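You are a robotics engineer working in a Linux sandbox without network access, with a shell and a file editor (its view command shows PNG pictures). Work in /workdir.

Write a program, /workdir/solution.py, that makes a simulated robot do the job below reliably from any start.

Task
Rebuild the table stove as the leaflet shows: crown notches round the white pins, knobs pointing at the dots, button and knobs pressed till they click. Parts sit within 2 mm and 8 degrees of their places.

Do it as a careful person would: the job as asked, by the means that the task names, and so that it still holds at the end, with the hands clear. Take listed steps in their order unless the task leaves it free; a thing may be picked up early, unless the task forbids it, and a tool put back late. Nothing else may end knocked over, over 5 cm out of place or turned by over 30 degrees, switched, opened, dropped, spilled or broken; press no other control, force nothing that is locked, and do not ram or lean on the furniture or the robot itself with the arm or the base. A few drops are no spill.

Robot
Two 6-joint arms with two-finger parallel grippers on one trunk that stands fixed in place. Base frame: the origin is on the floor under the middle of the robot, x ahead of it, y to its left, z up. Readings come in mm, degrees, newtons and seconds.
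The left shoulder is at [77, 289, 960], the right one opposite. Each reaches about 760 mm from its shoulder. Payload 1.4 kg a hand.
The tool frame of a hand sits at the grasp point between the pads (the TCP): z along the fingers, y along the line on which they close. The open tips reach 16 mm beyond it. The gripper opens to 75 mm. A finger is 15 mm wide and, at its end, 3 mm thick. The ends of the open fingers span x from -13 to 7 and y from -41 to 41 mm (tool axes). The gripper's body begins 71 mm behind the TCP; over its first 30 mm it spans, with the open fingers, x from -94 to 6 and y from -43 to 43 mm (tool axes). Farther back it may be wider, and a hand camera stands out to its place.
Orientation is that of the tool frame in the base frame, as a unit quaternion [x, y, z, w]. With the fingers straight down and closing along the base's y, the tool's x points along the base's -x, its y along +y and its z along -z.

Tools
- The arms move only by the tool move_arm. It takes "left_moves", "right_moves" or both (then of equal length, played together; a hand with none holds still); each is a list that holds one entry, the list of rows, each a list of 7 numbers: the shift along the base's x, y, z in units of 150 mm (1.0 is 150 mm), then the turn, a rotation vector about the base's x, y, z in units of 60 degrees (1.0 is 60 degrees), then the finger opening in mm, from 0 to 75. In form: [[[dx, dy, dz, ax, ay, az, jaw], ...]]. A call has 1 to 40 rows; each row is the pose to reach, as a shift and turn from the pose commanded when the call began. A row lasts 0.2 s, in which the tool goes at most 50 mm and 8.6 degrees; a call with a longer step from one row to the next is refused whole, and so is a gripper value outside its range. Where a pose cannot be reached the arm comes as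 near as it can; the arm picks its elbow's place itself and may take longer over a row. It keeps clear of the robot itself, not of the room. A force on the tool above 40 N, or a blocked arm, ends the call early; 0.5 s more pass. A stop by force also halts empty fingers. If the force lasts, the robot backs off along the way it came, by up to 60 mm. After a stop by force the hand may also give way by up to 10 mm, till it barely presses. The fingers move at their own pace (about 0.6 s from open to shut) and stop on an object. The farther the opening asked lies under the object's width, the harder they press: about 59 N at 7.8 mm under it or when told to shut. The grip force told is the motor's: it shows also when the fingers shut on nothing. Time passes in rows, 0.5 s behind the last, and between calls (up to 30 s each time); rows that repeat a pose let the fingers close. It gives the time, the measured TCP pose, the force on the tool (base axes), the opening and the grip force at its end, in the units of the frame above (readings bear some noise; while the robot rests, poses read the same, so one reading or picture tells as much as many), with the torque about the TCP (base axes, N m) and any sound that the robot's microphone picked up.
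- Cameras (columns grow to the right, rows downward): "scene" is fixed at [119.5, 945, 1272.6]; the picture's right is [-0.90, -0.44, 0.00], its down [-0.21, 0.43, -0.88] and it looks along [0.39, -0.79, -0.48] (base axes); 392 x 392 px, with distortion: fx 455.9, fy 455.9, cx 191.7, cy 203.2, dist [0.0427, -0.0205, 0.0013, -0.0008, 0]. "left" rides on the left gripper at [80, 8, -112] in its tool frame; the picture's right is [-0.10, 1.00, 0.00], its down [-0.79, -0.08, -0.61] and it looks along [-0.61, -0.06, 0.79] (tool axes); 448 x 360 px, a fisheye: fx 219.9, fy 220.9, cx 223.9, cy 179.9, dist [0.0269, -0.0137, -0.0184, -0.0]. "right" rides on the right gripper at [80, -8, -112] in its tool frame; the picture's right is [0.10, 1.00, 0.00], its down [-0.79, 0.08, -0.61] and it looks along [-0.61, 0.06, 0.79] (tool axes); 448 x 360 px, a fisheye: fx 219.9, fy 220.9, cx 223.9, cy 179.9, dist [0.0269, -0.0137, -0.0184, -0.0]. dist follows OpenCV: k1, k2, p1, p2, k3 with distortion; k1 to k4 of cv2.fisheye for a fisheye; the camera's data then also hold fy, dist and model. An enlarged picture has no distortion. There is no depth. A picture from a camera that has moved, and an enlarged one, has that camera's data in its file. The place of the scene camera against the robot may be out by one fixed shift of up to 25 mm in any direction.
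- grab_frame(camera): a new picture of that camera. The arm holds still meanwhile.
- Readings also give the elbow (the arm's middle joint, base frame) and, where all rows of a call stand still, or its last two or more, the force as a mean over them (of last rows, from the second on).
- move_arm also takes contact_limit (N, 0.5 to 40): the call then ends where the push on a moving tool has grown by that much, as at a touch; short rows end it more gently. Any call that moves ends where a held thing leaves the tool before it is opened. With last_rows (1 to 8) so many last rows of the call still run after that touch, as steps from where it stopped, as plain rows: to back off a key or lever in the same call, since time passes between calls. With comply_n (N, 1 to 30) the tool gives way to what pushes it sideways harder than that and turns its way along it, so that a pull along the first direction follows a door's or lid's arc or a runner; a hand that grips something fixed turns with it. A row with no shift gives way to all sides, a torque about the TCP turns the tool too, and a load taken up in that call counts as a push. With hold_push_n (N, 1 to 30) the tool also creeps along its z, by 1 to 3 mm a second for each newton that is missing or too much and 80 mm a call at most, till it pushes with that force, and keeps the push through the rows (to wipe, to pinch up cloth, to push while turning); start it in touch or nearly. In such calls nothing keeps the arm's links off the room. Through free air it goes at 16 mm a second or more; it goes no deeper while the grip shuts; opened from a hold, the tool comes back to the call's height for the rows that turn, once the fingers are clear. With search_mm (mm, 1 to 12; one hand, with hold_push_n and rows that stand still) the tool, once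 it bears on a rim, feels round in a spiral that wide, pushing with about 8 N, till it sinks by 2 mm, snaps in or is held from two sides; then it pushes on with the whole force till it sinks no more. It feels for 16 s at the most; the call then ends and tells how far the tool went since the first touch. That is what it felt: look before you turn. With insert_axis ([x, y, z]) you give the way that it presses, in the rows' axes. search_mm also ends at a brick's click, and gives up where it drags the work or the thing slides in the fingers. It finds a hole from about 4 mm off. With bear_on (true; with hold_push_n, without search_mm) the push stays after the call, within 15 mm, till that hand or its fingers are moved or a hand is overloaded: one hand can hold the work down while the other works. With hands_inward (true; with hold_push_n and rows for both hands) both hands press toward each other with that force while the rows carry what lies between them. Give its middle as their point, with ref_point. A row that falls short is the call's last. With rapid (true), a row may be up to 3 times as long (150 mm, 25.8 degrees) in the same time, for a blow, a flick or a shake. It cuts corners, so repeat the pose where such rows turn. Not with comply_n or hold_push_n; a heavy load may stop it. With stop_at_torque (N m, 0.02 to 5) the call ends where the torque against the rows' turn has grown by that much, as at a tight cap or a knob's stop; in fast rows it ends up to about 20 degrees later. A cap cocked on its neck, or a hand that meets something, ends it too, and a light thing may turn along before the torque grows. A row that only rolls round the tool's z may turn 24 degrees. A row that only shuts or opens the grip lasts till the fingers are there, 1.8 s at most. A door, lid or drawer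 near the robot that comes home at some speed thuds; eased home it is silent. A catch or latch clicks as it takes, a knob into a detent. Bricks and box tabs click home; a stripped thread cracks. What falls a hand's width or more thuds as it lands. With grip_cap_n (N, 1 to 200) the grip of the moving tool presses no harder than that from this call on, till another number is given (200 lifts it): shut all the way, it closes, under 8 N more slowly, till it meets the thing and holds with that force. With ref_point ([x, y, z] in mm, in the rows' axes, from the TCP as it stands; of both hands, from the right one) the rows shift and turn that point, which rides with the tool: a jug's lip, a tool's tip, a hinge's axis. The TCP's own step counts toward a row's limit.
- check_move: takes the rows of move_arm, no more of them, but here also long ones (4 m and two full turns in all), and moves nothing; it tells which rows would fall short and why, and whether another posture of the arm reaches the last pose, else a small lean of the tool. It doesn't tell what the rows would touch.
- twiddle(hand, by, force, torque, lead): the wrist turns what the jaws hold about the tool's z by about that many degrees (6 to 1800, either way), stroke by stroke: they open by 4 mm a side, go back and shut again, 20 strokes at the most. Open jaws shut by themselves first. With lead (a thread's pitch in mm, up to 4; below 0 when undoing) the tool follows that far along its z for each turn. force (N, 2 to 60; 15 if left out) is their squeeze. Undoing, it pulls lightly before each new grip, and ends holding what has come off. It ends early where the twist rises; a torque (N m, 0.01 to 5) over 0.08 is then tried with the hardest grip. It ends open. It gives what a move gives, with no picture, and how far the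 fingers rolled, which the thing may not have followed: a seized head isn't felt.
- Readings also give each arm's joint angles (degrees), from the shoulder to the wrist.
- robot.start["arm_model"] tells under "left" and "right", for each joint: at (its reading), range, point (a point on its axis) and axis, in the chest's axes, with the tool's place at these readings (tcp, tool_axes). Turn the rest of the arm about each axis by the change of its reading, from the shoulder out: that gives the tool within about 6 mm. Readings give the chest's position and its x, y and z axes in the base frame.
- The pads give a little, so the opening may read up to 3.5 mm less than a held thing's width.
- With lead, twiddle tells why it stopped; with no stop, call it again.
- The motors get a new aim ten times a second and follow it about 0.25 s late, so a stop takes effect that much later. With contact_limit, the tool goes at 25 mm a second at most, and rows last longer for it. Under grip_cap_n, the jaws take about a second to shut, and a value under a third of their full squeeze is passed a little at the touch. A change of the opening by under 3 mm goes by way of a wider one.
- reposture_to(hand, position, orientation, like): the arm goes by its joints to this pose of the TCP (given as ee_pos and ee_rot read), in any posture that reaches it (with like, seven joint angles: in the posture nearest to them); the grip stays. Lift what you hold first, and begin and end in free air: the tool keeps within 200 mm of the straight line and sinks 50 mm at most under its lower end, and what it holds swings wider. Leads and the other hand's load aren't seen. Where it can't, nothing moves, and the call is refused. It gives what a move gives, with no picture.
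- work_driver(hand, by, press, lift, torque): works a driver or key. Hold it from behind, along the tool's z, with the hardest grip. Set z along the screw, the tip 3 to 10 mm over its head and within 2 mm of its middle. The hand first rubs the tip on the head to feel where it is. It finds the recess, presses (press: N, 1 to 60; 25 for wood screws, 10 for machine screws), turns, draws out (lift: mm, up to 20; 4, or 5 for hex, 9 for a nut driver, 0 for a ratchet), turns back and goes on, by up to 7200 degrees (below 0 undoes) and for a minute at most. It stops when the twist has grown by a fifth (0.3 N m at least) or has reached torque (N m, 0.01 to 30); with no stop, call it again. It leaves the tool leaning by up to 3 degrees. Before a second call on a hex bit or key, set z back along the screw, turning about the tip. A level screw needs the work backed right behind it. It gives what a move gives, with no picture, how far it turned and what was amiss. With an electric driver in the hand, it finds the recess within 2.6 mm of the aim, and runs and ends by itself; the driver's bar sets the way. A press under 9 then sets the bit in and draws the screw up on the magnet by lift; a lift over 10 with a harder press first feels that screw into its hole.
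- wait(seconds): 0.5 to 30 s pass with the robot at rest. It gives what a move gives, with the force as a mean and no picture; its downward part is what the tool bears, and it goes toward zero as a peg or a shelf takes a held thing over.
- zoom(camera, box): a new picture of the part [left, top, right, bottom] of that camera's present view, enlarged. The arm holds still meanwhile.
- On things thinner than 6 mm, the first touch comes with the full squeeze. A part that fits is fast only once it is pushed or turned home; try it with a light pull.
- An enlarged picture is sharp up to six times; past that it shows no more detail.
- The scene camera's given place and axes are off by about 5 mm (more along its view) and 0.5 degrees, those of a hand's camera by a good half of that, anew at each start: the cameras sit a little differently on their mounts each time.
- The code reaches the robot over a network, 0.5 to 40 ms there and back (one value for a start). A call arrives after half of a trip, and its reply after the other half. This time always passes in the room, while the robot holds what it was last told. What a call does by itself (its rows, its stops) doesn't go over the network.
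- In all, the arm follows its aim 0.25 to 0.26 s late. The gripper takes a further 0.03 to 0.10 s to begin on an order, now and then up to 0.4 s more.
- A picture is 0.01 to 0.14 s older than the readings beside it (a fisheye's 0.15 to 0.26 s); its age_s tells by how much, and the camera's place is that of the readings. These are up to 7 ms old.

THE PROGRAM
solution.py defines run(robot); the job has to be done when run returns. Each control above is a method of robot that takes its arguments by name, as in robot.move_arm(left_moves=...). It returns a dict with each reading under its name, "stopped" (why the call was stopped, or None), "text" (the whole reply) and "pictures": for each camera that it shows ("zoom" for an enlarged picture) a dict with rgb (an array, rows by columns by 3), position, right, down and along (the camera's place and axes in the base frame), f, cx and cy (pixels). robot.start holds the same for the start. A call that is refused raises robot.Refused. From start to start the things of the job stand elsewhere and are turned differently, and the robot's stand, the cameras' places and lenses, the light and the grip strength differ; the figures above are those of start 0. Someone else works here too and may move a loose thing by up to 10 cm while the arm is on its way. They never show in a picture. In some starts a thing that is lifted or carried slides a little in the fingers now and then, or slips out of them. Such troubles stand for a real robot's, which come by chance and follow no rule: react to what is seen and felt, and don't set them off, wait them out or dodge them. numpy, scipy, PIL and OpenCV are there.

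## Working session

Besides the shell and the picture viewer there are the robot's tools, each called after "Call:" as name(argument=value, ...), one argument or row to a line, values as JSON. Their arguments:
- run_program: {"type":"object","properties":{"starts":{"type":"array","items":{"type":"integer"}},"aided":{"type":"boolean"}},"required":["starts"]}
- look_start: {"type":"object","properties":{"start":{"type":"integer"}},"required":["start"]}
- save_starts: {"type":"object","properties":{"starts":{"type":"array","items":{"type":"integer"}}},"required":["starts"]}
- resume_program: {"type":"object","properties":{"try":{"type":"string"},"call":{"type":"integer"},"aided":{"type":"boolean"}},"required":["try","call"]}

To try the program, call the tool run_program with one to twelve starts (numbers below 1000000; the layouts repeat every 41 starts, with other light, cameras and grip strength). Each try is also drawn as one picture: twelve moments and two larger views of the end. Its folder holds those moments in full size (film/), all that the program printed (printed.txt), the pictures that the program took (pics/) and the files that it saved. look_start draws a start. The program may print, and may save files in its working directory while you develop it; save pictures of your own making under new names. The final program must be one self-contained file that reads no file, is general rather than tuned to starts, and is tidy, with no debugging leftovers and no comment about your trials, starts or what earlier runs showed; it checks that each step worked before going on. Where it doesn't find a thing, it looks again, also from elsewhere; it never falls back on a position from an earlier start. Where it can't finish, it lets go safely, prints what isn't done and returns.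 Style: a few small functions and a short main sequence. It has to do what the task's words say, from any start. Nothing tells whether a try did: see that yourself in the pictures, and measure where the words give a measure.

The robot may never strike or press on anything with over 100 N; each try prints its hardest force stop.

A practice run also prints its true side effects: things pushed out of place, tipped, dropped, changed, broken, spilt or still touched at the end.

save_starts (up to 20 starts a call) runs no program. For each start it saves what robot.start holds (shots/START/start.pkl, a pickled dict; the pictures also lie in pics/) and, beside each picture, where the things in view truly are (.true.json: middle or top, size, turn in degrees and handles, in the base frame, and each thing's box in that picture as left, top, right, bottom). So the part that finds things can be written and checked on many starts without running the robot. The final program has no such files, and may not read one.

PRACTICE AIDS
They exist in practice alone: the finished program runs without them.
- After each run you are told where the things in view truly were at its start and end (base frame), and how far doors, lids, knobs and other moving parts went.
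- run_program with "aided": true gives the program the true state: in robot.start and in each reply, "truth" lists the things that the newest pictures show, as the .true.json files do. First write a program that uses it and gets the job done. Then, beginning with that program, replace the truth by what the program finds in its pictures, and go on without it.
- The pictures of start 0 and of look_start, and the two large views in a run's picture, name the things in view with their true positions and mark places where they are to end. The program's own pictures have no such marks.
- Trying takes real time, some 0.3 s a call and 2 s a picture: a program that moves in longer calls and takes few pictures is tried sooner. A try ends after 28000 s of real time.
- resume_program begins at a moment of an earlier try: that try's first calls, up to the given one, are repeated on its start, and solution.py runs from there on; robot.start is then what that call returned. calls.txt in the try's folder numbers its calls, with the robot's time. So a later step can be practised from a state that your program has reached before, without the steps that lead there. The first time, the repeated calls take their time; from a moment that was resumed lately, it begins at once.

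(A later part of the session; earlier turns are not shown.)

```bash
cd /workdir && cat src/s1_geo.py src/s2_kin.py src/s3_shape.py src/s4_things.py
```

```text
"""Rebuilds the table stove in the leaflet's order: crowns, flame rings, caps, pan supports, button and knobs.

Each arm is first calibrated on pictures of the stove. Every part is then found by fitting its shape to the hand
camera's pictures, measured again in the fingers, set on its seat and checked there. Units: mm, degrees, newtons.
Poses are 4 x 4 matrices; most functions also take arrays of them.
"""
from collections import Counter
from contextlib import suppress
from dataclasses import dataclass, replace
from functools import cached_property
from itertools import product

import cv2
import numpy as np
from numpy.linalg import inv, norm
from scipy.optimize import least_squares
from scipy.spatial.transform import Rotation


# ---------------------------------------------------------------- geometry

def sin(degrees):
    return np.sin(np.radians(degrees))


def cos(degrees):
    return np.cos(np.radians(degrees))


def angle(y, x):
    return np.degrees(np.arctan2(y, x))


def unit(v):
    return v / (norm(v, axis=-1, keepdims=True) + 1e-12)


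def shift(x, y, z):
    pose = np.zeros(np.broadcast(x, y, z).shape + (4, 4)) + np.eye(4)
    pose[..., 0, 3], pose[..., 1, 3], pose[..., 2, 3] = x, y, z
    return pose


def turn(axis, degrees):
    i, j = {"x": (1, 2), "y": (2, 0), "z": (0, 1)}[axis]
    pose = np.zeros(np.shape(degrees) + (4, 4)) + np.eye(4)
    pose[..., i, i] = pose[..., j, j] = cos(degrees)
    pose[..., j, i], pose[..., i, j] = sin(degrees), -sin(degrees)
    return pose


def pose_of(rotation, position):
    pose = shift(*np.moveaxis(np.asarray(position, float), -1, 0))
    pose[..., :3, :3] = rotation.as_matrix()
    return pose


def from_twist(twist):
    """The pose for six numbers: a rotation vector, then a shift."""
    return pose_of(Rotation.from_rotvec(twist[..., :3], degrees=True), twist[..., 3:])


def to_twist(pose):
    return np.concatenate([Rotation.from_matrix(pose[..., :3, :3]).as_rotvec(degrees=True), pose[..., :3, 3]], -1)


def apply(pose, points):
    points = np.asarray(points, float)
    origin = pose[..., :3, 3] if points.ndim == 1 else pose[..., None, :3, 3]
    return points @ np.swapaxes(pose[..., :3, :3], -1, -2) + origin


def apart(a, b):
    """Distance and angle between two poses."""
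    twist = to_twist(inv(a) @ b)
    return norm(twist[3:]), norm(twist[:3])


def lean(pose):
    """Angle between a pose's z axis and the vertical."""
    return np.degrees(np.arccos(np.clip(pose[..., 2, 2], -1, 1)))


def heading(pose):
    return angle(pose[..., 1, 0] - pose[..., 0, 1], pose[..., 0, 0] + pose[..., 1, 1])


def slant(pose):
    """By how much a pose's z axis is off the vertical or the horizontal."""
    return abs((lean(pose) + 45) % 90 - 45)


def raised(pose, height):
    return shift(0, 0, height) @ pose


# ---------------------------------------------------------------- the arm's kinematics

UPPER_ARM, FOREARM, ELBOW_OFFSET = 264.0, np.hypot(245, 60), angle(60, 245)
JOINT_LOW = np.array([-140, -80, 29, -85, -84, -115])
JOINT_HIGH = np.array([140, 112, 168, 85, 84, 115])


def forward(foot, joints):
    """Tool pose for the six joint angles of the arm that stands at foot."""
    swing, shoulder, elbow, wrist, yaw, roll = np.moveaxis(joints, -1, 0)
    forearm, pitch = shoulder + elbow - ELBOW_OFFSET, shoulder + elbow + wrist - 90
    out = 20 + UPPER_ARM * sin(shoulder) + FOREARM * sin(forearm) + 74.2 * cos(pitch)
    up = UPPER_ARM * cos(shoulder) + FOREARM * cos(forearm) - 74.2 * sin(pitch)
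    hand = turn("y", pitch) @ turn("z", yaw) @ turn("x", roll) @ turn("y", 90) @ shift(44, 0, 166.2)
    return shift(*foot) @ turn("z", swing) @ shift(out, 0, up) @ hand


def inverse(foot, tool):
    """Joint angles for a tool pose. Beyond its reach the elbow comes out straight, which is outside its limits."""
    x, y, z = np.moveaxis(apply(tool, [-44, 0, -166.2]) - foot, -1, 0)
    swing = angle(y, x)
    hand = turn("z", -swing) @ tool
    pitch, yaw = angle(-hand[..., 2, 2], hand[..., 0, 2]), np.degrees(np.arcsin(np.clip(hand[..., 1, 2], -1, 1)))
    rest = turn("z", -yaw) @ turn("y", -pitch) @ hand
    out, up = np.hypot(x, y) - 20 - 74.2 * cos(pitch), z + 74.2 * sin(pitch)
    cosine = (out ** 2 + up ** 2 - UPPER_ARM ** 2 - FOREARM ** 2) / (2 * UPPER_ARM * FOREARM)
    bend = np.degrees(np.arccos(np.clip(cosine, -1, 1)))
    shoulder = angle(out, up) - angle(FOREARM * sin(bend), UPPER_ARM + FOREARM * cos(bend))
    elbow = bend + ELBOW_OFFSET
    roll = angle(rest[..., 2, 1], rest[..., 1, 1])
    return np.stack([swing, shoulder, elbow, pitch + 90 - shoulder - elbow, yaw, roll], -1)


def nudge(joints, way):
    """The change of the joints that shifts the tool by a short way, to first order."""
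    return (inverse(-0.001 * way, forward(np.zeros(3), joints)) - joints) / 0.001


def sag(flaws, joints):
    """Errors of the joint readings: six offsets, and a give under the arm's weight."""
    _, shoulder, elbow, wrist, yaw, _ = np.moveaxis(joints, -1, 0)
    pitch = shoulder + elbow + wrist - 90
    at_wrist = cos(pitch) * (0.9 + 0.45 * cos(yaw))
    at_elbow = at_wrist + 4.7 * sin(shoulder + elbow - ELBOW_OFFSET)
    at_shoulder = at_elbow + 7.7 * sin(shoulder)
    torques = np.stack([0 * yaw, at_shoulder, at_elbow, at_wrist, -0.45 * sin(pitch) * sin(yaw), 0 * yaw], -1)
    return flaws[:6] + torques * np.r_[0, flaws[6:10], 0]


# ---------------------------------------------------------------- shapes

def circle(x, y, z, radius):
    around = np.arange(0, 360, 22.5)
    return np.c_[x + radius * cos(around), y + radius * sin(around), z + 0 * around]


class Shape:
    """The edges that a camera sees of a thing.

    bodies: (x, y, profile) of turned solids. A profile is a loop of corners (radius, height), from the bottom outward;
    a corner with a third entry is too soft or dark to show unless it forms the outline.
    marks: lines of points drawn on the thing.  wires: (radius, line of points) of round rods.
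    notch: half the width of a cut in the rim on the x axis.
    plate: (points, outward headings, profile) of a straight-sided plate.
    """

    def __init__(self, bodies=(), marks=(), wires=(), notch=0.0, plate=((), (), ())):
        rims, walls, slabs = [np.empty((0, 13))] + [self.rim(*plate, k) for k in range(1, len(plate[2]) - 1)], [], []
        self.hulls = [np.array(line) + [0, 0, r] for r, line in wires]
        for x, y, corners in bodies:
            profile = np.array([corner[:2] for corner in corners], float)
            for k, ((r, z), (dr, dz)) in enumerate(zip(profile, np.roll(profile, -1, 0) - profile)):
                if r > 0:
                    rim = self.rim((x, y), np.linspace(0, 360, int(np.clip(4 * r, 12, 72)), endpoint=False), corners, k)
                    rims.append(rim[(abs(rim[:, 1]) >= notch) | (rim[:, 0] < 0.8 * profile[:, 0].max())])
                self.hulls.append(np.vstack([circle(x, y, z, r), circle(x, y, z + dz, r + dr)]))
                if r > 0 and dz > 3:
                    walls += [(x, y, r + t * dr, z + t * dz, dr / dz, side)
                              for t in np.linspace(0.2, 0.8, int(dz / 2)) for side in (1, -1)]
            slabs += [(x, y, *slab) for slab in self.slices(profile)]
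        self.marks = np.vstack([np.empty((0, 6))] + [self.sample(line, 1.0) for line in marks])
        self.wires = np.vstack([np.empty((0, 7))] + [np.insert(self.sample(line, 3.0), 6, r, 1) for r, line in wires])
        self.rims = np.vstack(rims)
        self.walls, self.slabs = np.reshape(walls, (-1, 6)).T, np.reshape(slabs, (-1, 6)).T
        self.points = np.vstack([self.rims[:, :3], self.wires[:, :3]])
        self.radius, self.height = norm(self.points[:, :2], axis=1).max(), self.points[:, 2].max()
        self.middle = np.array([0, 0, self.height / 2])

    @staticmethod
    def rim(origins, outward, corners, k):
        """A profile's corner along a rim: rows of point, direction, the normals of its two faces, and whether it shows."""
        before, (r, z), after = (np.array(corners[n % len(corners)][:2]) for n in (k - 1, k, k + 1))
        x, y, ones = cos(outward), sin(outward), np.ones(len(outward))
        faces = [np.c_[up * x, up * y, -out * ones] for out, up in ((r, z) - before, after - (r, z))]
        return np.c_[origins + r * np.c_[x, y], z * ones, -y, x, 0 * ones, faces[0], faces[1], ones * (len(corners[k]) == 2)]

    @staticmethod
    def sample(line, gap):
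        """Points along a line, each with the line's direction."""
        line = np.array(line, float)
        return np.array([np.r_[a + (b - a) * (k + 0.5) / n, unit(b - a)] for a, b in zip(line, line[1:])
                         for n in [max(1, round(norm(b - a) / gap))] for k in range(n)])

    @staticmethod
    def slices(profile):
        """Flat rings (inner and outer radius, bottom, top) that fill a turned solid."""
        (r0, z0), (r1, z1) = profile.T, np.roll(profile, -1, 0).T
        levels = np.unique(z0)
        for low, high in zip(levels, levels[1:]):
            k = (z0 < (low + high) / 2) != (z1 < (low + high) / 2)
            radii = np.array([np.sort(r0[k] + (z - z0[k]) / (z1[k] - z0[k]) * (r1[k] - r0[k])) for z in (low, high)])
            yield radii[:, 0].max() + 0.05 if radii[:, 0].any() else -1, radii[:, -1].min() - 0.05, low + 0.02, high - 0.02

    def hidden(self, points, eye):
        x, y, inner, outer, low, high = self.slabs
        ray = eye - points + 1e-6
        x, y, dx, dy = points[:, :1] - x, points[:, 1:2] - y, ray[:, :1], ray[:, 1:2]
        a, b = (low - points[:, 2:]) / ray[:, 2:], (high - points[:, 2:]) / ray[:, 2:]
        enter, leave = np.maximum(np.minimum(a, b), 0), np.minimum(np.maximum(a, b), 1)
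        nearest = np.clip(-(x * dx + y * dy) / (dx * dx + dy * dy), enter, leave)
        r0, r1, r = ((x + t * dx) ** 2 + (y + t * dy) ** 2 for t in (enter, leave, nearest))
        return ((leave > enter) & (r < outer * abs(outer)) & (np.maximum(r0, r1) > inner * abs(inner))).any(1)

    def edges(self, eye):
        """The edges and outlines seen from eye: rows of point, direction, and which side is the lighter one, if known."""
        x, y, r, z, slope, side = self.walls
        grazing = (r + slope * (eye[2] - z)) / np.hypot(eye[0] - x, eye[1] - y)
        a = angle(eye[1] - y, eye[0] - x) + side * np.degrees(np.arccos(np.clip(grazing, -1, 1)))
        walls = np.c_[x + r * cos(a), y + r * sin(a), z, slope * cos(a), slope * sin(a), 1 + 0 * a][abs(grazing) < 0.95]
        across = unit(np.cross(self.wires[:, 3:6], eye - self.wires[:, :3])) * self.wires[:, 6:]
        wires = [np.insert(self.wires[:, :6] + side * np.c_[across, 0 * across], 6, -side, 1) for side in (1, -1)]
        before, after = (((eye - self.rims[:, :3]) * self.rims[:, k:k + 3]).sum(1) > 0 for k in (6, 9))
        rims = self.rims[np.where(self.rims[:, 12], before | after, before != after), :6]
        edges = np.vstack([np.insert(np.vstack([rims, walls, self.marks]), 6, 0, 1), *wires])
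        return edges[~self.hidden(edges[:, :3], eye)]


class Assembly:
    """The edges of several things, each a shape and a pose, as far as they lie within span of a middle."""
    radius = 25.0

    def __init__(self, members, middle, span):
        self.members, self.middle, self.span = members, middle, span

    def edges(self, eye):
        edges = [shape.edges(apply(inv(pose), eye)) for shape, pose in self.members]
        edges = np.vstack([np.c_[apply(pose, own[:, :3]), own[:, 3:6] @ pose[:3, :3].T, own[:, 6]]
                           for own, (_, pose) in zip(edges, self.members)])
        edges = edges[norm(edges[:, :2] - self.middle[:2], axis=1) < self.span]
        for shape, pose in self.members:
            edges = edges[~shape.hidden(apply(inv(pose), edges[:, :3]), apply(inv(pose), eye))]
        return edges


# ---------------------------------------------------------------- the things of the job

TABLE, BOARD, STOVE_TOP = 740.0, 748.0, 802.0
BURNER_Y, SOCKET, STEM_X = 88.0, 45.0, -115.0
SOCKETS = np.array([(x * SOCKET, side * BURNER_Y + y * SOCKET, 3.5) for side in (1, -1) for x in (1, -1) for y in (1, -1)])
SOFT = None


def peg(radius, height, chamfer):
    return [(0, 0), (radius, 0), (radius, height - chamfer, SOFT), (radius - chamfer, height, SOFT), (0, height)]


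def stove_shape(large_side):
    """The bare stove. Its frame lies on the top between the burners, with x toward the white pins."""
    bodies = [(x, y, [(0, 0), (7.3, 0), (7.3, 5.1, SOFT), (0, 5.1)]) for x, y, _ in SOCKETS]
    for side, radius, bore, pin in ((large_side, 21, 11.25, 25.1), (-large_side, 15.95, 8.3, 20.1)):
        y = side * BURNER_Y
        base = [(0, 0), (radius, 0), (radius, 13.1), (radius - 0.5, 13.6), (bore + 1.2, 13.6), (bore, 12.4),
                (bore, 1, SOFT), (0, 1)]
        bodies += [(0, y, [(0, -1), (46.95, 0), (0, 0)]), (0, y, base), (pin, y, peg(1.8, 25, 1)),
                   (STEM_X, y, peg(2.9, 10.6, 1.2)), (-90.45, y, [(0, -1), (2.8, 0.1), (0, 0.1)])]
    border = np.array([(x, y, way) for x, way in ((-147.95, 180), (92.25, 0)) for y in range(-168, 169, 4)]
                      + [(x, y, way) for y, way in ((-180, -90), (180, 90)) for x in range(-136, 82, 4)])
    edge = [(-9, -8.2), (-0.8, -8.2, SOFT), (0, -7.4, SOFT), (0, -4, SOFT), (-1.2, -1.2, SOFT), (-4, 0, SOFT), (-9, 0)]
    return Shape(bodies + [(STEM_X, 0, peg(2.9, 10.6, 1.2))], plate=(border[:, :2], border[:, 2], edge))


def crown_shape(rim, spigot, hub, hole):
    profile = [(hole, 0), (spigot - 1.2, 0), (spigot, 1.2, SOFT), (spigot, 12, SOFT), (rim - 1, 12), (rim, 13), (rim, 20),
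               (rim - 1, 21), (hub, 21, SOFT), (hub, 24.5), (hub - 1, 25.5), (hole, 25.5)]
    notch = [(rim - 1.2, 3, 21.05), (rim - 8, 3, 21.05), (rim - 8, -3, 21.05), (rim - 1.2, -3, 21.05)]
    return Shape([(0, 0, profile)], [notch], notch=3.3)


def ring_shape(rim, hole):
    return Shape([(0, 0, [(hole + 0.8, 0, SOFT), (rim - 0.5, 0, SOFT), (rim, 0.45), (rim, 10.55), (rim - 0.5, 11.05), (hole + 0.8, 11.05),
                          (hole, 10.25), (hole, 0.8)])])


def cap_shape(rim, spigot):
    dome = [(0.7 * rim, 11, SOFT), (0.35 * rim, 11.8, SOFT), (0, 12)]
    return Shape([(0, 0, [(0, 0), (spigot - 1, 0), (spigot, 1), (spigot, 5.5, SOFT), (rim, 5.5), (rim, 10)] + dome)])


def support_shape():
    legs = [(2.75, [(x, y, 0), (x, y, 49.2), (0.47 * x, 0.47 * y, 50)]) for x in (SOCKET, -SOCKET) for y in (SOCKET, -SOCKET)]
    return Shape(wires=legs + [(2.8, [(63.65 * cos(a), 63.65 * sin(a), 19.9) for a in range(0, 361, 15)])])


def knob_shape():
    pointer = [(1, 1.2, 21.5), (13, 1.2, 21.5), (13, -1.2, 21.5), (1, -1.2, 21.5), (1, 1.2, 21.5)]
    profile = [(0, 10), (3.3, 10, SOFT), (3.3, 1.1, SOFT), (4.4, 0), (16.95, 0), (16.95, 4), (14.95, 6.1), (14, 18, SOFT),
               (12.45, 21), (0, 21)]
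    return Shape([(0, 0, profile)], [pointer])


def button_shape():
    groove = [(9.02 * cos(a), 9.02 * sin(a), 12.2) for a in range(0, 361, 15)]
    profile = [(0, 10), (3.3, 10, SOFT), (3.3, 0), (8.57, 0, SOFT), (8.97, 0.4, SOFT), (8.97, 14.9, SOFT), (7, 17.05), (0, 17.05)]
    return Shape([(0, 0, profile)], [groove])


@dataclass(eq=False)
class Kind:
    name: str
    shape: Shape
    colour: str
    width: float    # between the fingers
    waist: float    # height at which it is gripped
    turns: int      # in how many headings it fits its seat; 0 for any
    rests: tuple    # the leans at which it can lie
    count: int = 1
    pinch: tuple = (3, 0, 12)   # the point of the tool that goes to the waist

    @property
    def spin_leeway(self):
        """How far a fit may turn the part about its axis. A notch or pointer is too small to be found that way."""
        return 6 if self.turns > 1 else 0.03


CROWNS = [Kind("large crown", crown_shape(28.95, 11, 14.95, 7.95), "grey", 58, 15, 1, (0, 180)),
          Kind("small crown", crown_shape(23.95, 8, 9.95, 4.95), "grey", 48, 15, 1, (0, 180))]
RINGS = [Kind("large flame ring", ring_shape(21.45, 15.45), "brass", 42, 7.2, 0, (0, 90)),
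         Kind("small flame ring", ring_shape(16.47, 10.46), "brass", 32, 7.2, 0, (0, 90))]
CAPS = [Kind("large cap", cap_shape(26.05, 14.9), "black", 52, 7.2, 0, (0, 180)),
        Kind("small cap", cap_shape(21, 9.9), "black", 42, 7.2, 0, (0, 180))]
SUPPORT = Kind("pan support", support_shape(), "black", 5.6, 45, 4, (0,), 2, (0, 0, 0))
KNOB = Kind("knob", knob_shape(), "black", 28, 12, 1, (0, 90, 180), 2)
BUTTON = Kind("button", button_shape(), "red", 18, 10, 0, (0, 90, 180))
KINDS = CROWNS + RINGS + CAPS + [SUPPORT, KNOB, BUTTON]


def finger_hulls(gap):
    """Corner points, in the tool frame, of convex pieces that enclose the fingers and the gripper's body."""
    levels = [(16.5, -1.5, 3.2), (-14, -16, 9), (-45, -42, 22), (-66, -75, 28)]
    rings = {side: [[(x, side * (gap / 2 + y), z) for x in (7.5, back) for y in (0, thick)] for z, back, thick in levels]
             for side in (1, -1)}
    body = [(x, y, z) for x in (8, -94) for y in (-65, 65) for z in (-64, -110)]
    return [np.array(a + b) for ring in rings.values() for a, b in zip(ring, ring[1:])] + [np.array(body)]


def hand_points(gap):
    """Points on the hand's outside, in the tool frame, too close for a wire to pass. The first fourteen are the fingertips."""
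    finger = [(x, 1.5 + 0.26 * (16 - z) * min((16 - z) / 30, 1), z)
              for z, count in ((16, 3), (9, 2), (2, 2), (-10, 3), (-22, 4), (-34, 4), (-46, 5), (-58, 6))
              for x in np.linspace(7, -1 - 0.93 * (16 - z), count)]
    fingers = [(x, side * (gap / 2 + y), z) for x, y, z in finger for side in (1, -1)]
    body = [(x, y, -71 if x > -100 else -62) for x in (-103, *range(-74, 7, 20)) for y in range(-50, 51, 20)]
    wrist = [(-44 + x, y, z) for z in (-120, -180, -240) for x, y in ((40, 0), (0, 42), (0, -42), (-60, 0))]
    camera = [(x, y, z) for x, z in ((89, -104), (70, -119), (104, -124)) for y in (-20, 0, 20)] + [(35, 0, -122)]
    return np.array(fingers + body + wrist + camera, float)


EYE = (80, 0, -112)
HAND_BALLS = np.array([(-43, 0, -73, 82), (89, 0, -118, 29), (-10, 36, -17, 32), (-10, -36, -17, 32)])   # middle, radius


def block(x0, x1, y0, y1, top):
    return np.array([(x0, y0, top), (x1, y0, top), (x1, y1, top), (x0, y1, top)], float)


ROBOT_BASE = [block(0, 165, -420, 420, 850), block(0, 120, 245, 355, 1020), block(0, 120, -355, -245, 1020)]


def surroundings(x, y, doubt=0, parts=()):
    """What stands round a stove whose box is at x, y: the robot's base, the leaflet that leans back, and the walls.

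    parts: (x, y, radius) of loose things. The leaflet's place is known only roughly, but it ends short of them.
    """
    beside = [(at - y, radius + 18) for ahead, at, radius in parts if ahead + radius + 18 > x + 145]
    right = max([-258 - doubt] + [at + room for at, room in beside if at < -200])
    left = min([198 + doubt] + [at - room for at, room in beside if at > 150])
    leaflet = [block(x + 145 + 0.55 * z, x + 420, y + right, y + left, TABLE + z + 14) for z in range(0, 266, 14)]
    return ROBOT_BASE + leaflet + [block(0, 960, -800, y - 730 + doubt / 2, 2000), block(x + 420, 960, -800, 800, 2000)]


class Terrain:
    """A height map, in cells of 2 mm, of all that the hand has to keep off.

    Each obstacle is a set of points, whose hull and top count. They stand on the ground, a height or a map of heights.
    """
    SIZE = (480, 800)

    def __init__(self, obstacles, ground=TABLE):
        heights = np.zeros(self.SIZE, np.float32)
        for points in sorted(obstacles, key=lambda points: points[:, 2].max()):
            cv2.fillConvexPoly(heights, cv2.convexHull(self.cells(points)[:, ::-1].copy()), float(points[:, 2].max()))
        self.heights = np.maximum(heights, ground).astype(np.float32)
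        self.widened = {margin: cv2.dilate(self.heights, disc(margin + 1)) for margin in (2, 6, 16)}

    @classmethod
    def cells(cls, points):
        return np.clip(np.round((points[..., :2] + [0, 800]) / 2), 0, np.array(cls.SIZE) - 1).astype(np.int32)

    @classmethod
    def places(cls, height):
        return np.stack(np.broadcast_arrays(*(2.0 * np.indices(cls.SIZE) - [[[0]], [[800]]]), height), -1)

    def depth(self, points, margin):
        """How deep points lie in the obstacles, these being widened by a margin of 2, 6 or 16 mm."""
        i, j = np.moveaxis(self.cells(points), -1, 0)
        return self.widened[margin][i, j] - points[..., 2]


def disc(diameter):
    return cv2.getStructuringElement(cv2.MORPH_ELLIPSE, (int(diameter) | 1,) * 2)
```

```bash
cd /workdir && cat src/s5_view.py src/s6_arm.py src/s7_cal.py
```

```text
# ---------------------------------------------------------------- fitting shapes to pictures


class View:
    """An enlarged picture, the place of the camera that took it, and the colour in which that camera shows white."""

    def __init__(self, picture, pose, white):
        self.rgb, self.pose, self.eye = np.asarray(picture["rgb"]), pose, pose[:3, 3]
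        self.focal, self.centre = picture["f"], np.array([picture["cx"], picture["cy"]])
        self.tones = cv2.GaussianBlur(self.rgb.astype(np.float32), (0, 0), 0.7)
        self.colours = self.tones / np.float32(white)
        self.clear = np.pad(np.ones(np.array(self.rgb.shape[:2]) - 6, np.uint8), 3)

    def project(self, points):
        local = apply(inv(self.pose), points)
        return self.centre + self.focal * local[..., :2] / np.maximum(local[..., 2:], 1.0)

    def rays(self, pixels):
        flat = (np.asarray(pixels, float) - self.centre) / self.focal
        return unit(np.concatenate([flat, np.ones_like(flat[..., :1])], -1) @ self.pose[:3, :3].T)

    def onto(self, pixels, height):
        """Where the rays through these pixels meet a level plane."""
        rays = self.rays(pixels)
        return self.eye + rays * (height - self.eye[2]) / np.minimum(rays[..., 2:], -1e-3)

    def slid(self, point, pixels):
        """The shift by which a point moves so many pixels: a level one, unless the view is too flat for that."""
        pixel, way = self.project(point) + pixels, point - self.eye
        return (self.onto(pixel, point[2]) if unit(way)[2] < -0.4 else self.eye + norm(way) * self.rays(pixel)) - point

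    def scale(self, point):
        """Pixels per mm at a point."""
        return self.focal / max(apply(inv(self.pose), point)[2], 40.0)

    def silhouette(self, hulls):
        """The pixels in which these convex pieces appear."""
        mask = np.zeros_like(self.clear)
        for hull in hulls:
            cv2.fillConvexPoly(mask, cv2.convexHull(np.clip(self.project(hull), -9000, 9000).astype(np.int32)), 1)
        return mask

    def cover(self, hulls):
        """Leaves what lies behind these convex pieces out of later fits."""
        self.clear &= 1 - cv2.dilate(self.silhouette(hulls), disc(5))

    def shows(self, pixels):
        u, v = np.clip(np.round(pixels), 0, np.array(self.clear.shape[::-1]) - 1).astype(int).T
        return self.clear[v, u].T > 0

    @cached_property
    def ridges(self):
        """For eight directions, how much each pixel looks like a sharp edge across that direction."""
        sharp = self.tones - cv2.GaussianBlur(self.tones, (0, 0), 3)
        dx, dy = (cv2.Sobel(sharp, -1, *order) / (8 * np.sqrt(self.tones + 8)) for order in ((1, 0), (0, 1)))
        xx, xy, yy = (cv2.GaussianBlur((a * b).sum(2), (0, 0), 1) for a, b in ((dx, dx), (dx, dy), (dy, dy)))
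        strength, way = np.hypot(xx - yy, 2 * xy) ** 0.5, np.arctan2(2 * xy, xx - yy)
        layers = [np.minimum(strength / 0.1, 1) * np.exp(2.5 * (np.cos(way - k * np.pi / 4) - 1)) for k in range(8)]
        return [np.where(self.clear, layer, 0.1).astype(np.float32) for layer in layers]

    def trace(self, pose, edges):
        """Pixels of a thing's edge points, and the unit normals of the edges there."""
        pixels = self.project(apply(pose, edges[:, :3]))
        along = unit(self.project(apply(pose, edges[:, :3] + 0.1 * edges[:, 3:6])) - pixels)
        return pixels, along[:, ::-1] * [1, -1]

    def steps(self, pixels, normals, offsets, lighter=0):
        """How sharply the colour changes across each edge, at these offsets from it, and toward its lighter side."""
        pitch = offsets[1] - offsets[0]
        across = pixels[:, None] + np.r_[offsets[0] - pitch, offsets, offsets[-1] + pitch][:, None] * normals[:, None]
        along = (normals[:, ::-1] * [1, -1])[:, None]
        tones = sum(cv2.remap(self.tones, (across + k * along).astype(np.float32), None, cv2.INTER_LINEAR,
                              borderMode=cv2.BORDER_REPLICATE) for k in (-1.5, 0, 1.5)) / 3
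        changes = (tones[:, 2:] - tones[:, :-2]) / np.sqrt(tones.mean(1, keepdims=True) + 8)
        return norm(changes, axis=2) / (4 * pitch) * (lighter * changes.sum(2) >= 0)

    def nearest_edges(self, pixels, normals, reach, lighter):
        """Offset to the likeliest edge within reach pixels of each point, and how much that edge counts."""
        pitch = max(0.5, reach / 10)
        offsets = np.arange(-np.ceil(reach / pitch) - 1, np.ceil(reach / pitch) + 2) * pitch
        steps = self.steps(pixels, normals, offsets, lighter)
        before, peak, after = steps[:, :-2], steps[:, 1:-1], steps[:, 2:]
        merit = ((peak >= before) & (peak > after)) * np.minimum(peak, 0.6) * np.exp(-1.4 * (offsets[1:-1] / reach) ** 2)
        best = np.arange(len(pixels)), merit.argmax(1)
        fine = 0.5 * (before - after)[best] / np.minimum((before - 2 * peak + after)[best], -1e-6)
        weight = np.clip((peak[best] - 0.07) / 0.3, 0, 1) * (merit[best] > 0) * self.shows(pixels)
        return offsets[1:-1][best[1]] + pitch * np.clip(fine, -0.5, 0.5), weight


def tint(colours, name):
    """How well each pixel has the named colour, from 0 to 1."""
    r, g, b = np.moveaxis(colours + 4, -1, 0)
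    margins = {"red": [r / g / 2.2], "brass": [0.36 * g / b, r / g / 0.9, 2 * g / r],
               "black": [62 / np.maximum(r, g), (r + 5) / g / 0.85, (b + 7) / r / 0.72],
               "grey": [g / 36, r / g / 0.86, b / r / 0.68]}[name]
    return np.clip(4 * np.min(margins, 0) - 3.5, 0, 1)


@dataclass
class Fit:
    pose: np.ndarray
    score: float            # share of the visible edges that the picture bears out
    seen: float             # share of the edges that is in view
    count: int              # number of edge points in view
    certainty: np.ndarray   # inverse covariance of a twist in the thing's own frame


def closest(*fits):
    return max(fits, key=lambda fit: fit.score)


def refine(view, shape, pose, reaches, leeway, expected=None):
    """Draws a shape's edges onto the picture's, in rounds of shrinking reach (pixels).

    leeway: how far (six numbers, as a twist) the pose may well lie from the expected one.
    """
    expected = pose if expected is None else expected
    prior = np.diag(1 / np.square(leeway, dtype=float))
    for k, reach in enumerate(reaches):
        if k % 3 == 0:
            edges = shape.edges(apply(inv(pose), view.eye))
            points = edges[:, :3]
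        pixels, normals = view.trace(pose, edges)
        offsets, weights = view.nearest_edges(pixels, normals, reach, edges[:, 6:])
        slopes = np.stack([((view.project(apply(pose, points + 0.01 * axis)) - pixels) * normals).sum(1) / 0.01
                           for axis in np.eye(3)], 1)
        slopes = np.c_[np.radians(np.cross(points, slopes)), slopes]
        pull, twist, spread = prior @ to_twist(inv(expected) @ pose), np.zeros(6), 0.3 * reach
        for _ in range(5):
            trust = weights / (spread ** 2 + (offsets - slopes @ twist) ** 2) / 4
            certainty = slopes.T @ (trust[:, None] * slopes) + prior
            twist = np.linalg.solve(certainty, slopes.T @ (trust * offsets) - pull)
        pose = pose @ from_twist(twist)
    shown = view.shows(pixels)
    score = (weights * np.exp(-0.5 * ((offsets - slopes @ twist) / 0.6) ** 2)).sum() / max(shown.sum(), 30)
    return Fit(pose, score, shown.mean(), shown.sum(), certainty)


def search(view, shape, poses, play):
    """Slides each pose, by up to play mm, to where its edges meet the picture's best. Best pose first."""
    middles = apply(poses, shape.middle)
    grain = max(1.0, view.scale(middles[0]) * shape.radius / 13)
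    steps = [cv2.resize(cv2.dilate(layer, np.ones((int(grain) | 1,) * 2)), None, fx=1 / grain, fy=1 / grain,
                        interpolation=cv2.INTER_AREA) for layer in view.ridges]
    reach = int(play * view.scale(middles[0]) / grain) + 1
    steps = np.pad([cv2.GaussianBlur(layer, (0, 0), 0.6) for layer in steps], [(0, 0)] + [(2 * reach + 1,) * 2] * 2,
                   constant_values=0.1)
    windows = np.lib.stride_tricks.sliding_window_view(steps, (2 * reach + 1,) * 2, (1, 2))
    found = []
    for pose, middle in zip(poses, middles):
        edges = shape.edges(apply(inv(pose), view.eye))
        pixels, normals = view.trace(pose, edges[::len(edges) // 120 + 1])
        u, v = np.clip(np.round((pixels + 0.5) / grain + 0.5) + reach, 0, np.array(windows.shape[2:0:-1]) - 1).astype(int).T
        merits = windows[np.round(angle(*normals.T[::-1]) / 22.5).astype(int) % 8, v, u].mean(0)
        offset = grain * (np.array(np.unravel_index(merits.argmax(), merits.shape))[::-1] - reach)
        found.append((merits.max(), shift(*view.slid(middle, offset)) @ pose))
    return [pose for _, pose in sorted(found, key=lambda entry: -entry[0])]


def close_in(view, shape, pose, leeway, expected=None):
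    """Refines a pose that is right to within about a tenth of the thing's radius."""
    first = max(3.0, view.scale(pose[:3, 3]) * shape.radius / 9)
    return refine(view, shape, pose, np.r_[np.geomspace(first, 2, 7), 2, 2], leeway, expected)


def spun(view, shape, pose):
    """The pose, turned about its axis to where the picture shows the shape's marks; and how clearly it does."""
    poses = pose @ turn("z", np.arange(0, 360, 2.0))
    marks = np.concatenate([apply(poses, shape.marks[:, :3]), shape.marks[:, 3:] @ np.swapaxes(poses[:, :3, :3], 1, 2)], 2)
    pixels, normals = view.trace(np.eye(4), marks.reshape(-1, 6))
    grain = max(0.5, 0.25 * view.scale(pose[:3, 3]))
    shown = view.shows(pixels) & ~shape.hidden(apply(inv(pose), marks[..., :3].reshape(-1, 3)), apply(inv(pose), view.eye))
    steps = np.minimum(view.steps(pixels, normals, grain * np.arange(-2, 3)).max(1), 0.9) * shown
    merits = steps.reshape(len(poses), -1).mean(1)
    return poses[merits.argmax()], merits.max() - np.roll(merits, -merits.argmax())[12:-12].max()


# ---------------------------------------------------------------- an arm with its camera

class Mishap(Exception):
    """A step went wrong in a way that a new look and a new plan may mend."""


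class Dropped(Mishap):
    def __str__(self):
        return "the part slipped out of the fingers"


MISHAPS = (Mishap, ValueError, cv2.error)   # a fit that goes astray may end in a numerical error


class Arm:
    """Moves by true poses: what the motors read is corrected by the flaws that calibration has found.

    flaws: ten numbers for the joints' sag, a twist of the camera on its mount, and a shift of the tool.
    """

    def __init__(self, robot, side):
        self.robot, self.side = robot, side
        self.foot = np.array([60.0, 300.0 if side == "left" else -300.0, 960.0])
        self.flaws, self.jaw, self.sounds, self.white = np.zeros(19), 75.0, "", np.ones(3)
        self.note(robot.start)
        self.aim = self.reading
        self.fisheye = robot.start["pictures"][side]
        self.mount = inv(self.reading) @ self.camera_reading(self.fisheye)

    @staticmethod
    def camera_reading(picture):
        axes = np.transpose([picture["right"], picture["down"], picture["along"]])
        return pose_of(Rotation.from_matrix(axes), picture["position"])

    def note(self, reply):
        self.reading = pose_of(Rotation.from_quat(reply[self.side + "_ee_rot"]), reply[self.side + "_ee_pos"])
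        self.gap = reply[self.side + "_finger_gap"]

    @property
    def joints(self):
        return inverse(self.foot, self.reading)

    @property
    def tool(self):
        return self.tool_at(self.joints)

    @property
    def lens(self):
        """The camera's pose in the tool frame."""
        return self.mount @ from_twist(self.flaws[10:16])

    def tool_at(self, joints):
        return forward(self.foot, joints + sag(self.flaws, joints) + nudge(joints, self.flaws[16:]))

    def joints_near(self, tool):
        joints = inverse(self.foot + self.flaws[16:], tool)
        return joints - sag(self.flaws, joints - sag(self.flaws, joints))

    def joints_for(self, tool):
        """The joint readings at which the tool truly has this pose."""
        joints = wanted = self.joints_near(tool)
        for _ in range(5):
            joints = joints + wanted - self.joints_near(self.tool_at(np.maximum(joints, JOINT_LOW - 4)))
        if apart(self.tool_at(joints), tool)[0] > 2:
            raise Mishap("a place is out of the arm's reach")
        return joints

    def leeway(self, tool):
        """Degrees that are left to the nearest limit of a joint, as it reads or as it truly stands."""
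        read, true = self.joints_near(tool), inverse(self.foot, tool)
        steady = 0.33 * (read[..., 2] - ELBOW_OFFSET) - abs(true - read - sag(self.flaws, read))[..., 2]
        both = np.array([read, true])
        return np.minimum(np.minimum(both - JOINT_LOW, JOINT_HIGH - both).min((0, -1)), 2 * steady)

    def room(self, tool):
        """Millimetres that are left till the arm refuses to bring the hand any nearer to the robot's base."""
        x, y, z = np.moveaxis(apply(forward(self.foot, self.joints_near(tool)), HAND_BALLS[:, :3]), -1, 0)
        return (norm(np.maximum([x - 153, abs(y) - 416, z - 842], 0), axis=0) - HAND_BALLS[:, 3]).min(-1)

    def rows(self, readings):
        turns = Rotation.from_matrix(readings[:, :3, :3] @ self.aim[:3, :3].T).as_rotvec(degrees=True)
        rows = np.c_[(readings[:, :3, 3] - self.aim[:3, 3]) / 150, turns / 60, np.full(len(turns), self.jaw)]
        return {self.side + "_moves": [rows.tolist()]}

    def play(self, readings, **options):
        """Commands these poses, one a row."""
        try:
            reply = self.robot.move_arm(**self.rows(readings), **options)
        except self.robot.Refused as refusal:
            raise Mishap(f"a move was refused: {refusal}") from None
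        self.note(reply)
        self.sounds += reply["text"].partition("heard:")[2].partition("\n")[0]
        self.aim = self.reading if reply["stopped"] or "out of reach" in reply["text"] else readings[-1]
        if "left the tool" in reply["text"]:
            raise Dropped
        return reply

    def slide(self, target, step=12.0, **options):
        """Moves on a straight line by as much as the tool is off the target, and comes to rest."""
        end = forward(self.foot, self.joints_for(target))
        way = end[:3, 3] - self.reading[:3, 3]
        spin = Rotation.from_matrix(end[:3, :3] @ self.reading[:3, :3].T).as_rotvec(degrees=True)
        count = int(max(norm(way) / step, norm(spin) / 5)) + 1
        parts = np.minimum(np.arange(1, count + 3)[:, None] / count, 1)
        turned = Rotation.from_rotvec(parts * spin, degrees=True) * Rotation.from_matrix(self.aim[:3, :3])
        return self.play(pose_of(turned, self.aim[:3, 3] + parts * way), **options)

    def settle(self, target, step=12.0, within=0.8):
        """Slides to the target and takes out what friction leaves. Gives way at once if something holds the hand back."""
        for _ in range(3):
            if self.slide(target, step)["stopped"] or apart(self.aim, self.reading)[0] > 11.5:
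                self.play(np.array([self.reading] * 2))
                raise Mishap("something is in the hand's way")
            if apart(self.tool, target)[0] < within:
                break

    def route(self, target, terrain, points):
        """Poses to command, by the joints, on a way that the shoulder lifts just enough to clear the terrain."""
        start, end = inverse(self.foot, self.aim), self.joints_for(target)
        options = []
        for lift in range(0, 33, 4):
            corners = np.array([start, start, end, end]) - np.outer([0, lift, lift, 0], np.eye(6)[1])
            way = np.vstack([np.linspace(a, b, 30) for a, b in zip(corners, corners[1:])])
            depth = terrain.depth(apply(self.tool_at(way[30:60]), points), 16).max()
            options.append((max(depth + 15, 0) + lift / 100, way))
        way = min(options, key=lambda option: option[0])[1]
        poses = forward(self.foot, way)
        steps = to_twist(inv(poses[:-1]) @ poses[1:])
        rows = np.cumsum(np.r_[0, np.maximum(norm(steps[:, 3:], axis=1) / 40, norm(steps[:, :3], axis=1) / 7) + 1e-9])
        count = int(rows[-1]) + 1
        times = np.r_[np.arange(1, count), count - 0.3, count, count, count] * rows[-1] / count
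        return forward(self.foot, np.stack([np.interp(times, rows, joint) for joint in way.T], 1))

    def travel(self, target, terrain, load=()):
        """Goes to a pose in free air; load: points, in the tool frame, of what the hand holds."""
        points = np.vstack([hand_points(self.gap), np.reshape(load, (-1, 3))])
        for _ in range(3):
            poses = self.route(target, terrain, points)
            for chunk in np.array_split(poses, len(poses) // 24 + 1):
                if self.play(chunk)["stopped"]:
                    break
            distance, turned = apart(self.tool, target)
            if distance < 7 and turned < 2.5:
                return True
            self.aim = self.reading
        return False

    def set_jaw(self, opening, rows=1, **options):
        self.jaw = float(np.clip(opening, 0, 75))
        return self.play(np.array([self.aim] * rows), **options)

    def look(self, points):
        """An enlarged picture that takes in these points."""
        x, y, z = apply(inv(self.tool @ self.lens), points).T
        spread = self.fisheye["f"] * np.arctan2(np.hypot(x, y), z) / np.hypot(x, y)
        pixels = np.c_[self.fisheye["cx"] + x * spread, self.fisheye["cy"] + y * spread]
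        size = np.array(np.shape(self.fisheye["rgb"])[1::-1])
        low, high = np.clip(pixels.min(0), 0, size), np.clip(pixels.max(0), 0, size)
        half = np.clip((high - low).max() / 2, 38, 160)
        middle = np.clip((low + high) / 2, half, size - half)
        picture = self.robot.zoom(camera=self.side, box=np.r_[middle - half, middle + half].tolist())["pictures"]["zoom"]
        self.reading = self.camera_reading(picture) @ inv(self.mount)
        view = View(picture, self.tool @ self.lens, self.white)
        view.cover([apply(self.tool, hull) for hull in finger_hulls(self.gap)])
        return view


# ---------------------------------------------------------------- finding the stove and calibrating the arms

STOVE_SHAPES = {side: stove_shape(side) for side in (1, -1)}
STOVE_FIELD, STOVE_BOX, STOVE_MIDDLE = block(-135, 70, -160, 160, 0), block(-148, 92, -180, 180, 0), (-17, 0, 0)
GAS_INLET = block(92, 114, -152, -115, -20)
RANDOM = np.random.default_rng(0)


def lookouts(arm, terrain, count):
    """Postures with the hand high above the table and clear of all, and the tool's pose in each."""
    joints = RANDOM.uniform([-75, -25, 40, 35, -40, -100], [75, 70, 140, 120, 40, 100], (count, 6))
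    joints[:, 3] += 90 - joints[:, 1] - joints[:, 2]
    joints = joints[abs(joints[:, 3]) < 82]
    tools = arm.tool_at(joints)
    points = apply(tools, hand_points(75)[::5])
    free = ((points[..., 2] > 905) & (terrain.depth(points, 16) < -35) & (points[..., 1] * np.sign(arm.foot[1]) > -260)
            & (abs(points[..., 1]) < 680) & (points[..., 0] + 0.7 * np.maximum(points[..., 2] - 960, 0) > 215)).all(1)
    joints, tools = joints[free], tools[free]
    free = arm.leeway(tools) > (5 if arm.flaws.any() else 25)
    return joints[free], tools[free]


def view_costs(arm, tools, target, distance, aslant=False):
    """How poorly the camera shows a target: from this distance, steeply or aslant, and clear of the fingers."""
    cameras = tools @ arm.lens
    away = cameras[:, :3, 3] - target
    x, y, z = -np.einsum("nij,ni->jn", cameras[:, :3, :3], away)
    slope = angle(np.hypot(away[:, 0], away[:, 1]), away[:, 2])
    costs = (angle(x, z) / 14) ** 2 + ((angle(y, z) + 22) / 5) ** 2 + (norm(away, axis=1) / distance - 1) ** 2 * 30
    return costs + np.square((slope - 43) / 5 if aslant else slope / 25)


def dark_spots(view):
    """Pixels of the dark spots that are about as large as the stove's sockets."""
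    grey = view.rgb.astype(np.float32).mean(2)
    around = cv2.morphologyEx(cv2.blur(grey, (3, 3)), cv2.MORPH_CLOSE, np.ones((41, 41)))
    _, _, stats, centres = cv2.connectedComponentsWithStats((grey < 0.42 * around).astype(np.uint8))
    areas = stats[:, 4] / np.square([view.scale(point) for point in view.onto(centres, STOVE_TOP)])
    return centres[(areas > 60) & (areas < 420) & (stats[:, 4] > 0.4 * stats[:, 2] * stats[:, 3]) & view.shows(centres)]


def socket_matches(view):
    """The likeliest ways to pair sockets with dark spots, as (sockets, pixels), the camera's tilt being in doubt."""
    spots, model, true_pose, found = dark_spots(view), SOCKETS[:, :2] @ [1, 1j], view.pose, {}
    for tilt in [(a, b, 0, 0, 0, 0) for a in (0, -8, 8) for b in (0, -8, 8)] if len(spots) > 4 else []:
        view.pose = true_pose @ from_twist(np.array(tilt, float))
        places = view.onto(spots, STOVE_TOP + 4)[:, :2] @ [1, 1j]
        for i, j in ((0, 4), (2, 6), (0, 3), (4, 7), (1, 5)):
            factors = (model[j] - model[i]) / (places - places[:, None] + 1e-9)
            for first, second in np.argwhere(abs(np.log(abs(factors))) < 0.25):
                misses = abs(model[i] + (places - places[first]) * factors[first, second] - model[:, None])
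                pairs = tuple(np.where(misses.min(1) < 10, misses.argmin(1), -1))
                key = min(pairs, pairs[::-1])
                found[key] = max(found.get(key, 0), np.maximum(1 - misses.min(1) / 20, 0).sum())
    view.pose = true_pose
    best = [np.array(pairs) for pairs in sorted(found, key=found.get, reverse=True)[:3]]
    return [(SOCKETS[pairs >= 0], spots[pairs[pairs >= 0]]) for pairs in best if (pairs >= 0).sum() > 4]


def find_stove(view, large_sides=(1, -1)):
    """The stove's fit in a picture and the side of its large burner, or None."""
    lens = np.array([[view.focal, 0, view.centre[0]], [0, view.focal, view.centre[1]], [0, 0, 1]])
    found = []
    for sockets, pixels in socket_matches(view):
        _, spin, place = cv2.solvePnP(sockets, pixels, lens, None, flags=cv2.SOLVEPNP_SQPNP)
        pose = view.pose @ pose_of(Rotation.from_rotvec(spin.ravel()), place.ravel())
        if lean(pose) < 20:
            found += [(refine(view, STOVE_SHAPES[side], pose @ turn("z", half), (4, 3, 2, 2), (5,) * 3 + (20,) * 3), side)
                      for half in (0, 180) for side in large_sides]
    best = max(found, key=lambda candidate: candidate[0].score, default=None)
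    return best if best and best[0].score > 0.3 and best[0].seen > 0.5 else None


def calibrate(sightings, stove):
    """Sets the arms' flaws so that all sightings agree, and returns the stove's pose.

    sightings: for each arm a list of (joint readings, the stove's pose in the camera's frame, weights).
    """
    spread = np.r_[1.5, [3.0] * 5, 0.4, 0.4, 1.5, 1.5, [0.35] * 3, [2.5] * 3, 30, 8, 8]
    ahead = np.array([0, 10, 90, 80, 0, 0.0])

    def stove_pose(x):
        return shift(x[0], x[1], STOVE_TOP + x[2]) @ turn("z", x[3])

    def misfit(x):
        errors = [x[2:3]]
        for (arm, seen), flaws in zip(sightings.items(), x[4:].reshape(-1, 19)):
            arm.flaws = flaws
            errors += [flaws / spread, (arm.tool_at(ahead) - forward(arm.foot, ahead))[:3, 3] / 6]
            if seen:
                joints, poses, weights = map(np.array, zip(*seen))
                twists = to_twist(inv(arm.tool_at(joints) @ arm.lens @ poses) @ stove_pose(x))
                errors.append(np.einsum("nij,nj->ni", weights, twists).ravel())
        return np.concatenate(errors)

    start = np.r_[stove[:2, 3], 0, heading(stove), np.concatenate([arm.flaws for arm in sightings])]
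    solution = least_squares(misfit, start, loss="soft_l1", f_scale=2.0, ftol=1e-4, x_scale="jac").x
    misfit(solution)
    return stove_pose(solution)


def sighting(arm, view, fit):
    doubt = inv(fit.certainty) + np.diag(np.square([0.15] * 3 + [0.5] * 3))
    return arm.joints, inv(view.pose) @ fit.pose, np.linalg.cholesky(inv(doubt)).T


def white_of(view, stove):
    """The colour of the stove's white top in a picture."""
    tones = view.tones[(view.silhouette([apply(stove, STOVE_FIELD)]) & view.clear) > 0]
    return np.median(tones / (tones.mean(1, keepdims=True) + 1e-6), 0)


def study_stove(arms):
    """Looks at the stove from many postures of each arm. Returns its pose and its large burner's side."""
    sightings, stove, sides = {arm: [] for arm in arms}, None, (1, -1)
    terrain = Terrain(surroundings(380, 200, 150), 860)
    park(arms[1], terrain)
    for arm in arms:
        visited = []
        for attempt in range(14):
            guess = shift(480 + 80 * sin(140 * attempt), 170 - 80 * sin(230 * attempt), STOVE_TOP)
            field = apply(guess, block(-230, 230, -270, 270, 0)) if stove is None else apply(stove, STOVE_FIELD)
            joints, tools = lookouts(arm, terrain, 30000)
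            costs = view_costs(arm, tools, field.mean(0), 340 if stove is None else 260)
            for posture in visited:
                costs += 14 * np.exp(-np.square((joints - posture) / [30, 30, 45, 45, 40, 80]).sum(1))
            visited.append(joints[costs.argmin()])
            arm.travel(tools[costs.argmin()], terrain)
            margin = 1.1 if len(sightings[arm]) > 1 else 1.35
            view = arm.look(field.mean(0) + margin * (field - field.mean(0)))
            found = find_stove(view, sides)
            if found:
                sightings[arm].append(sighting(arm, view, found[0]))
                arm.white = arm.white + (white_of(view, found[0].pose) - arm.white) / len(sightings[arm])
                stove, sides = calibrate(sightings, found[0].pose if stove is None else stove), found[1:]
            if len(sightings[arm]) == 7:
                break
        else:
            raise Mishap("the stove was not found")
        terrain = Terrain(surroundings(*apply(stove, STOVE_MIDDLE)[:2]), 860)
        park(arm, terrain)
    return stove, sides[0]


def park(arm, terrain):
    arm.travel(arm.tool_at(np.array([30 if arm.side == "left" else -10, -35, 115, 60, 0, 0.0])), terrain)
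```

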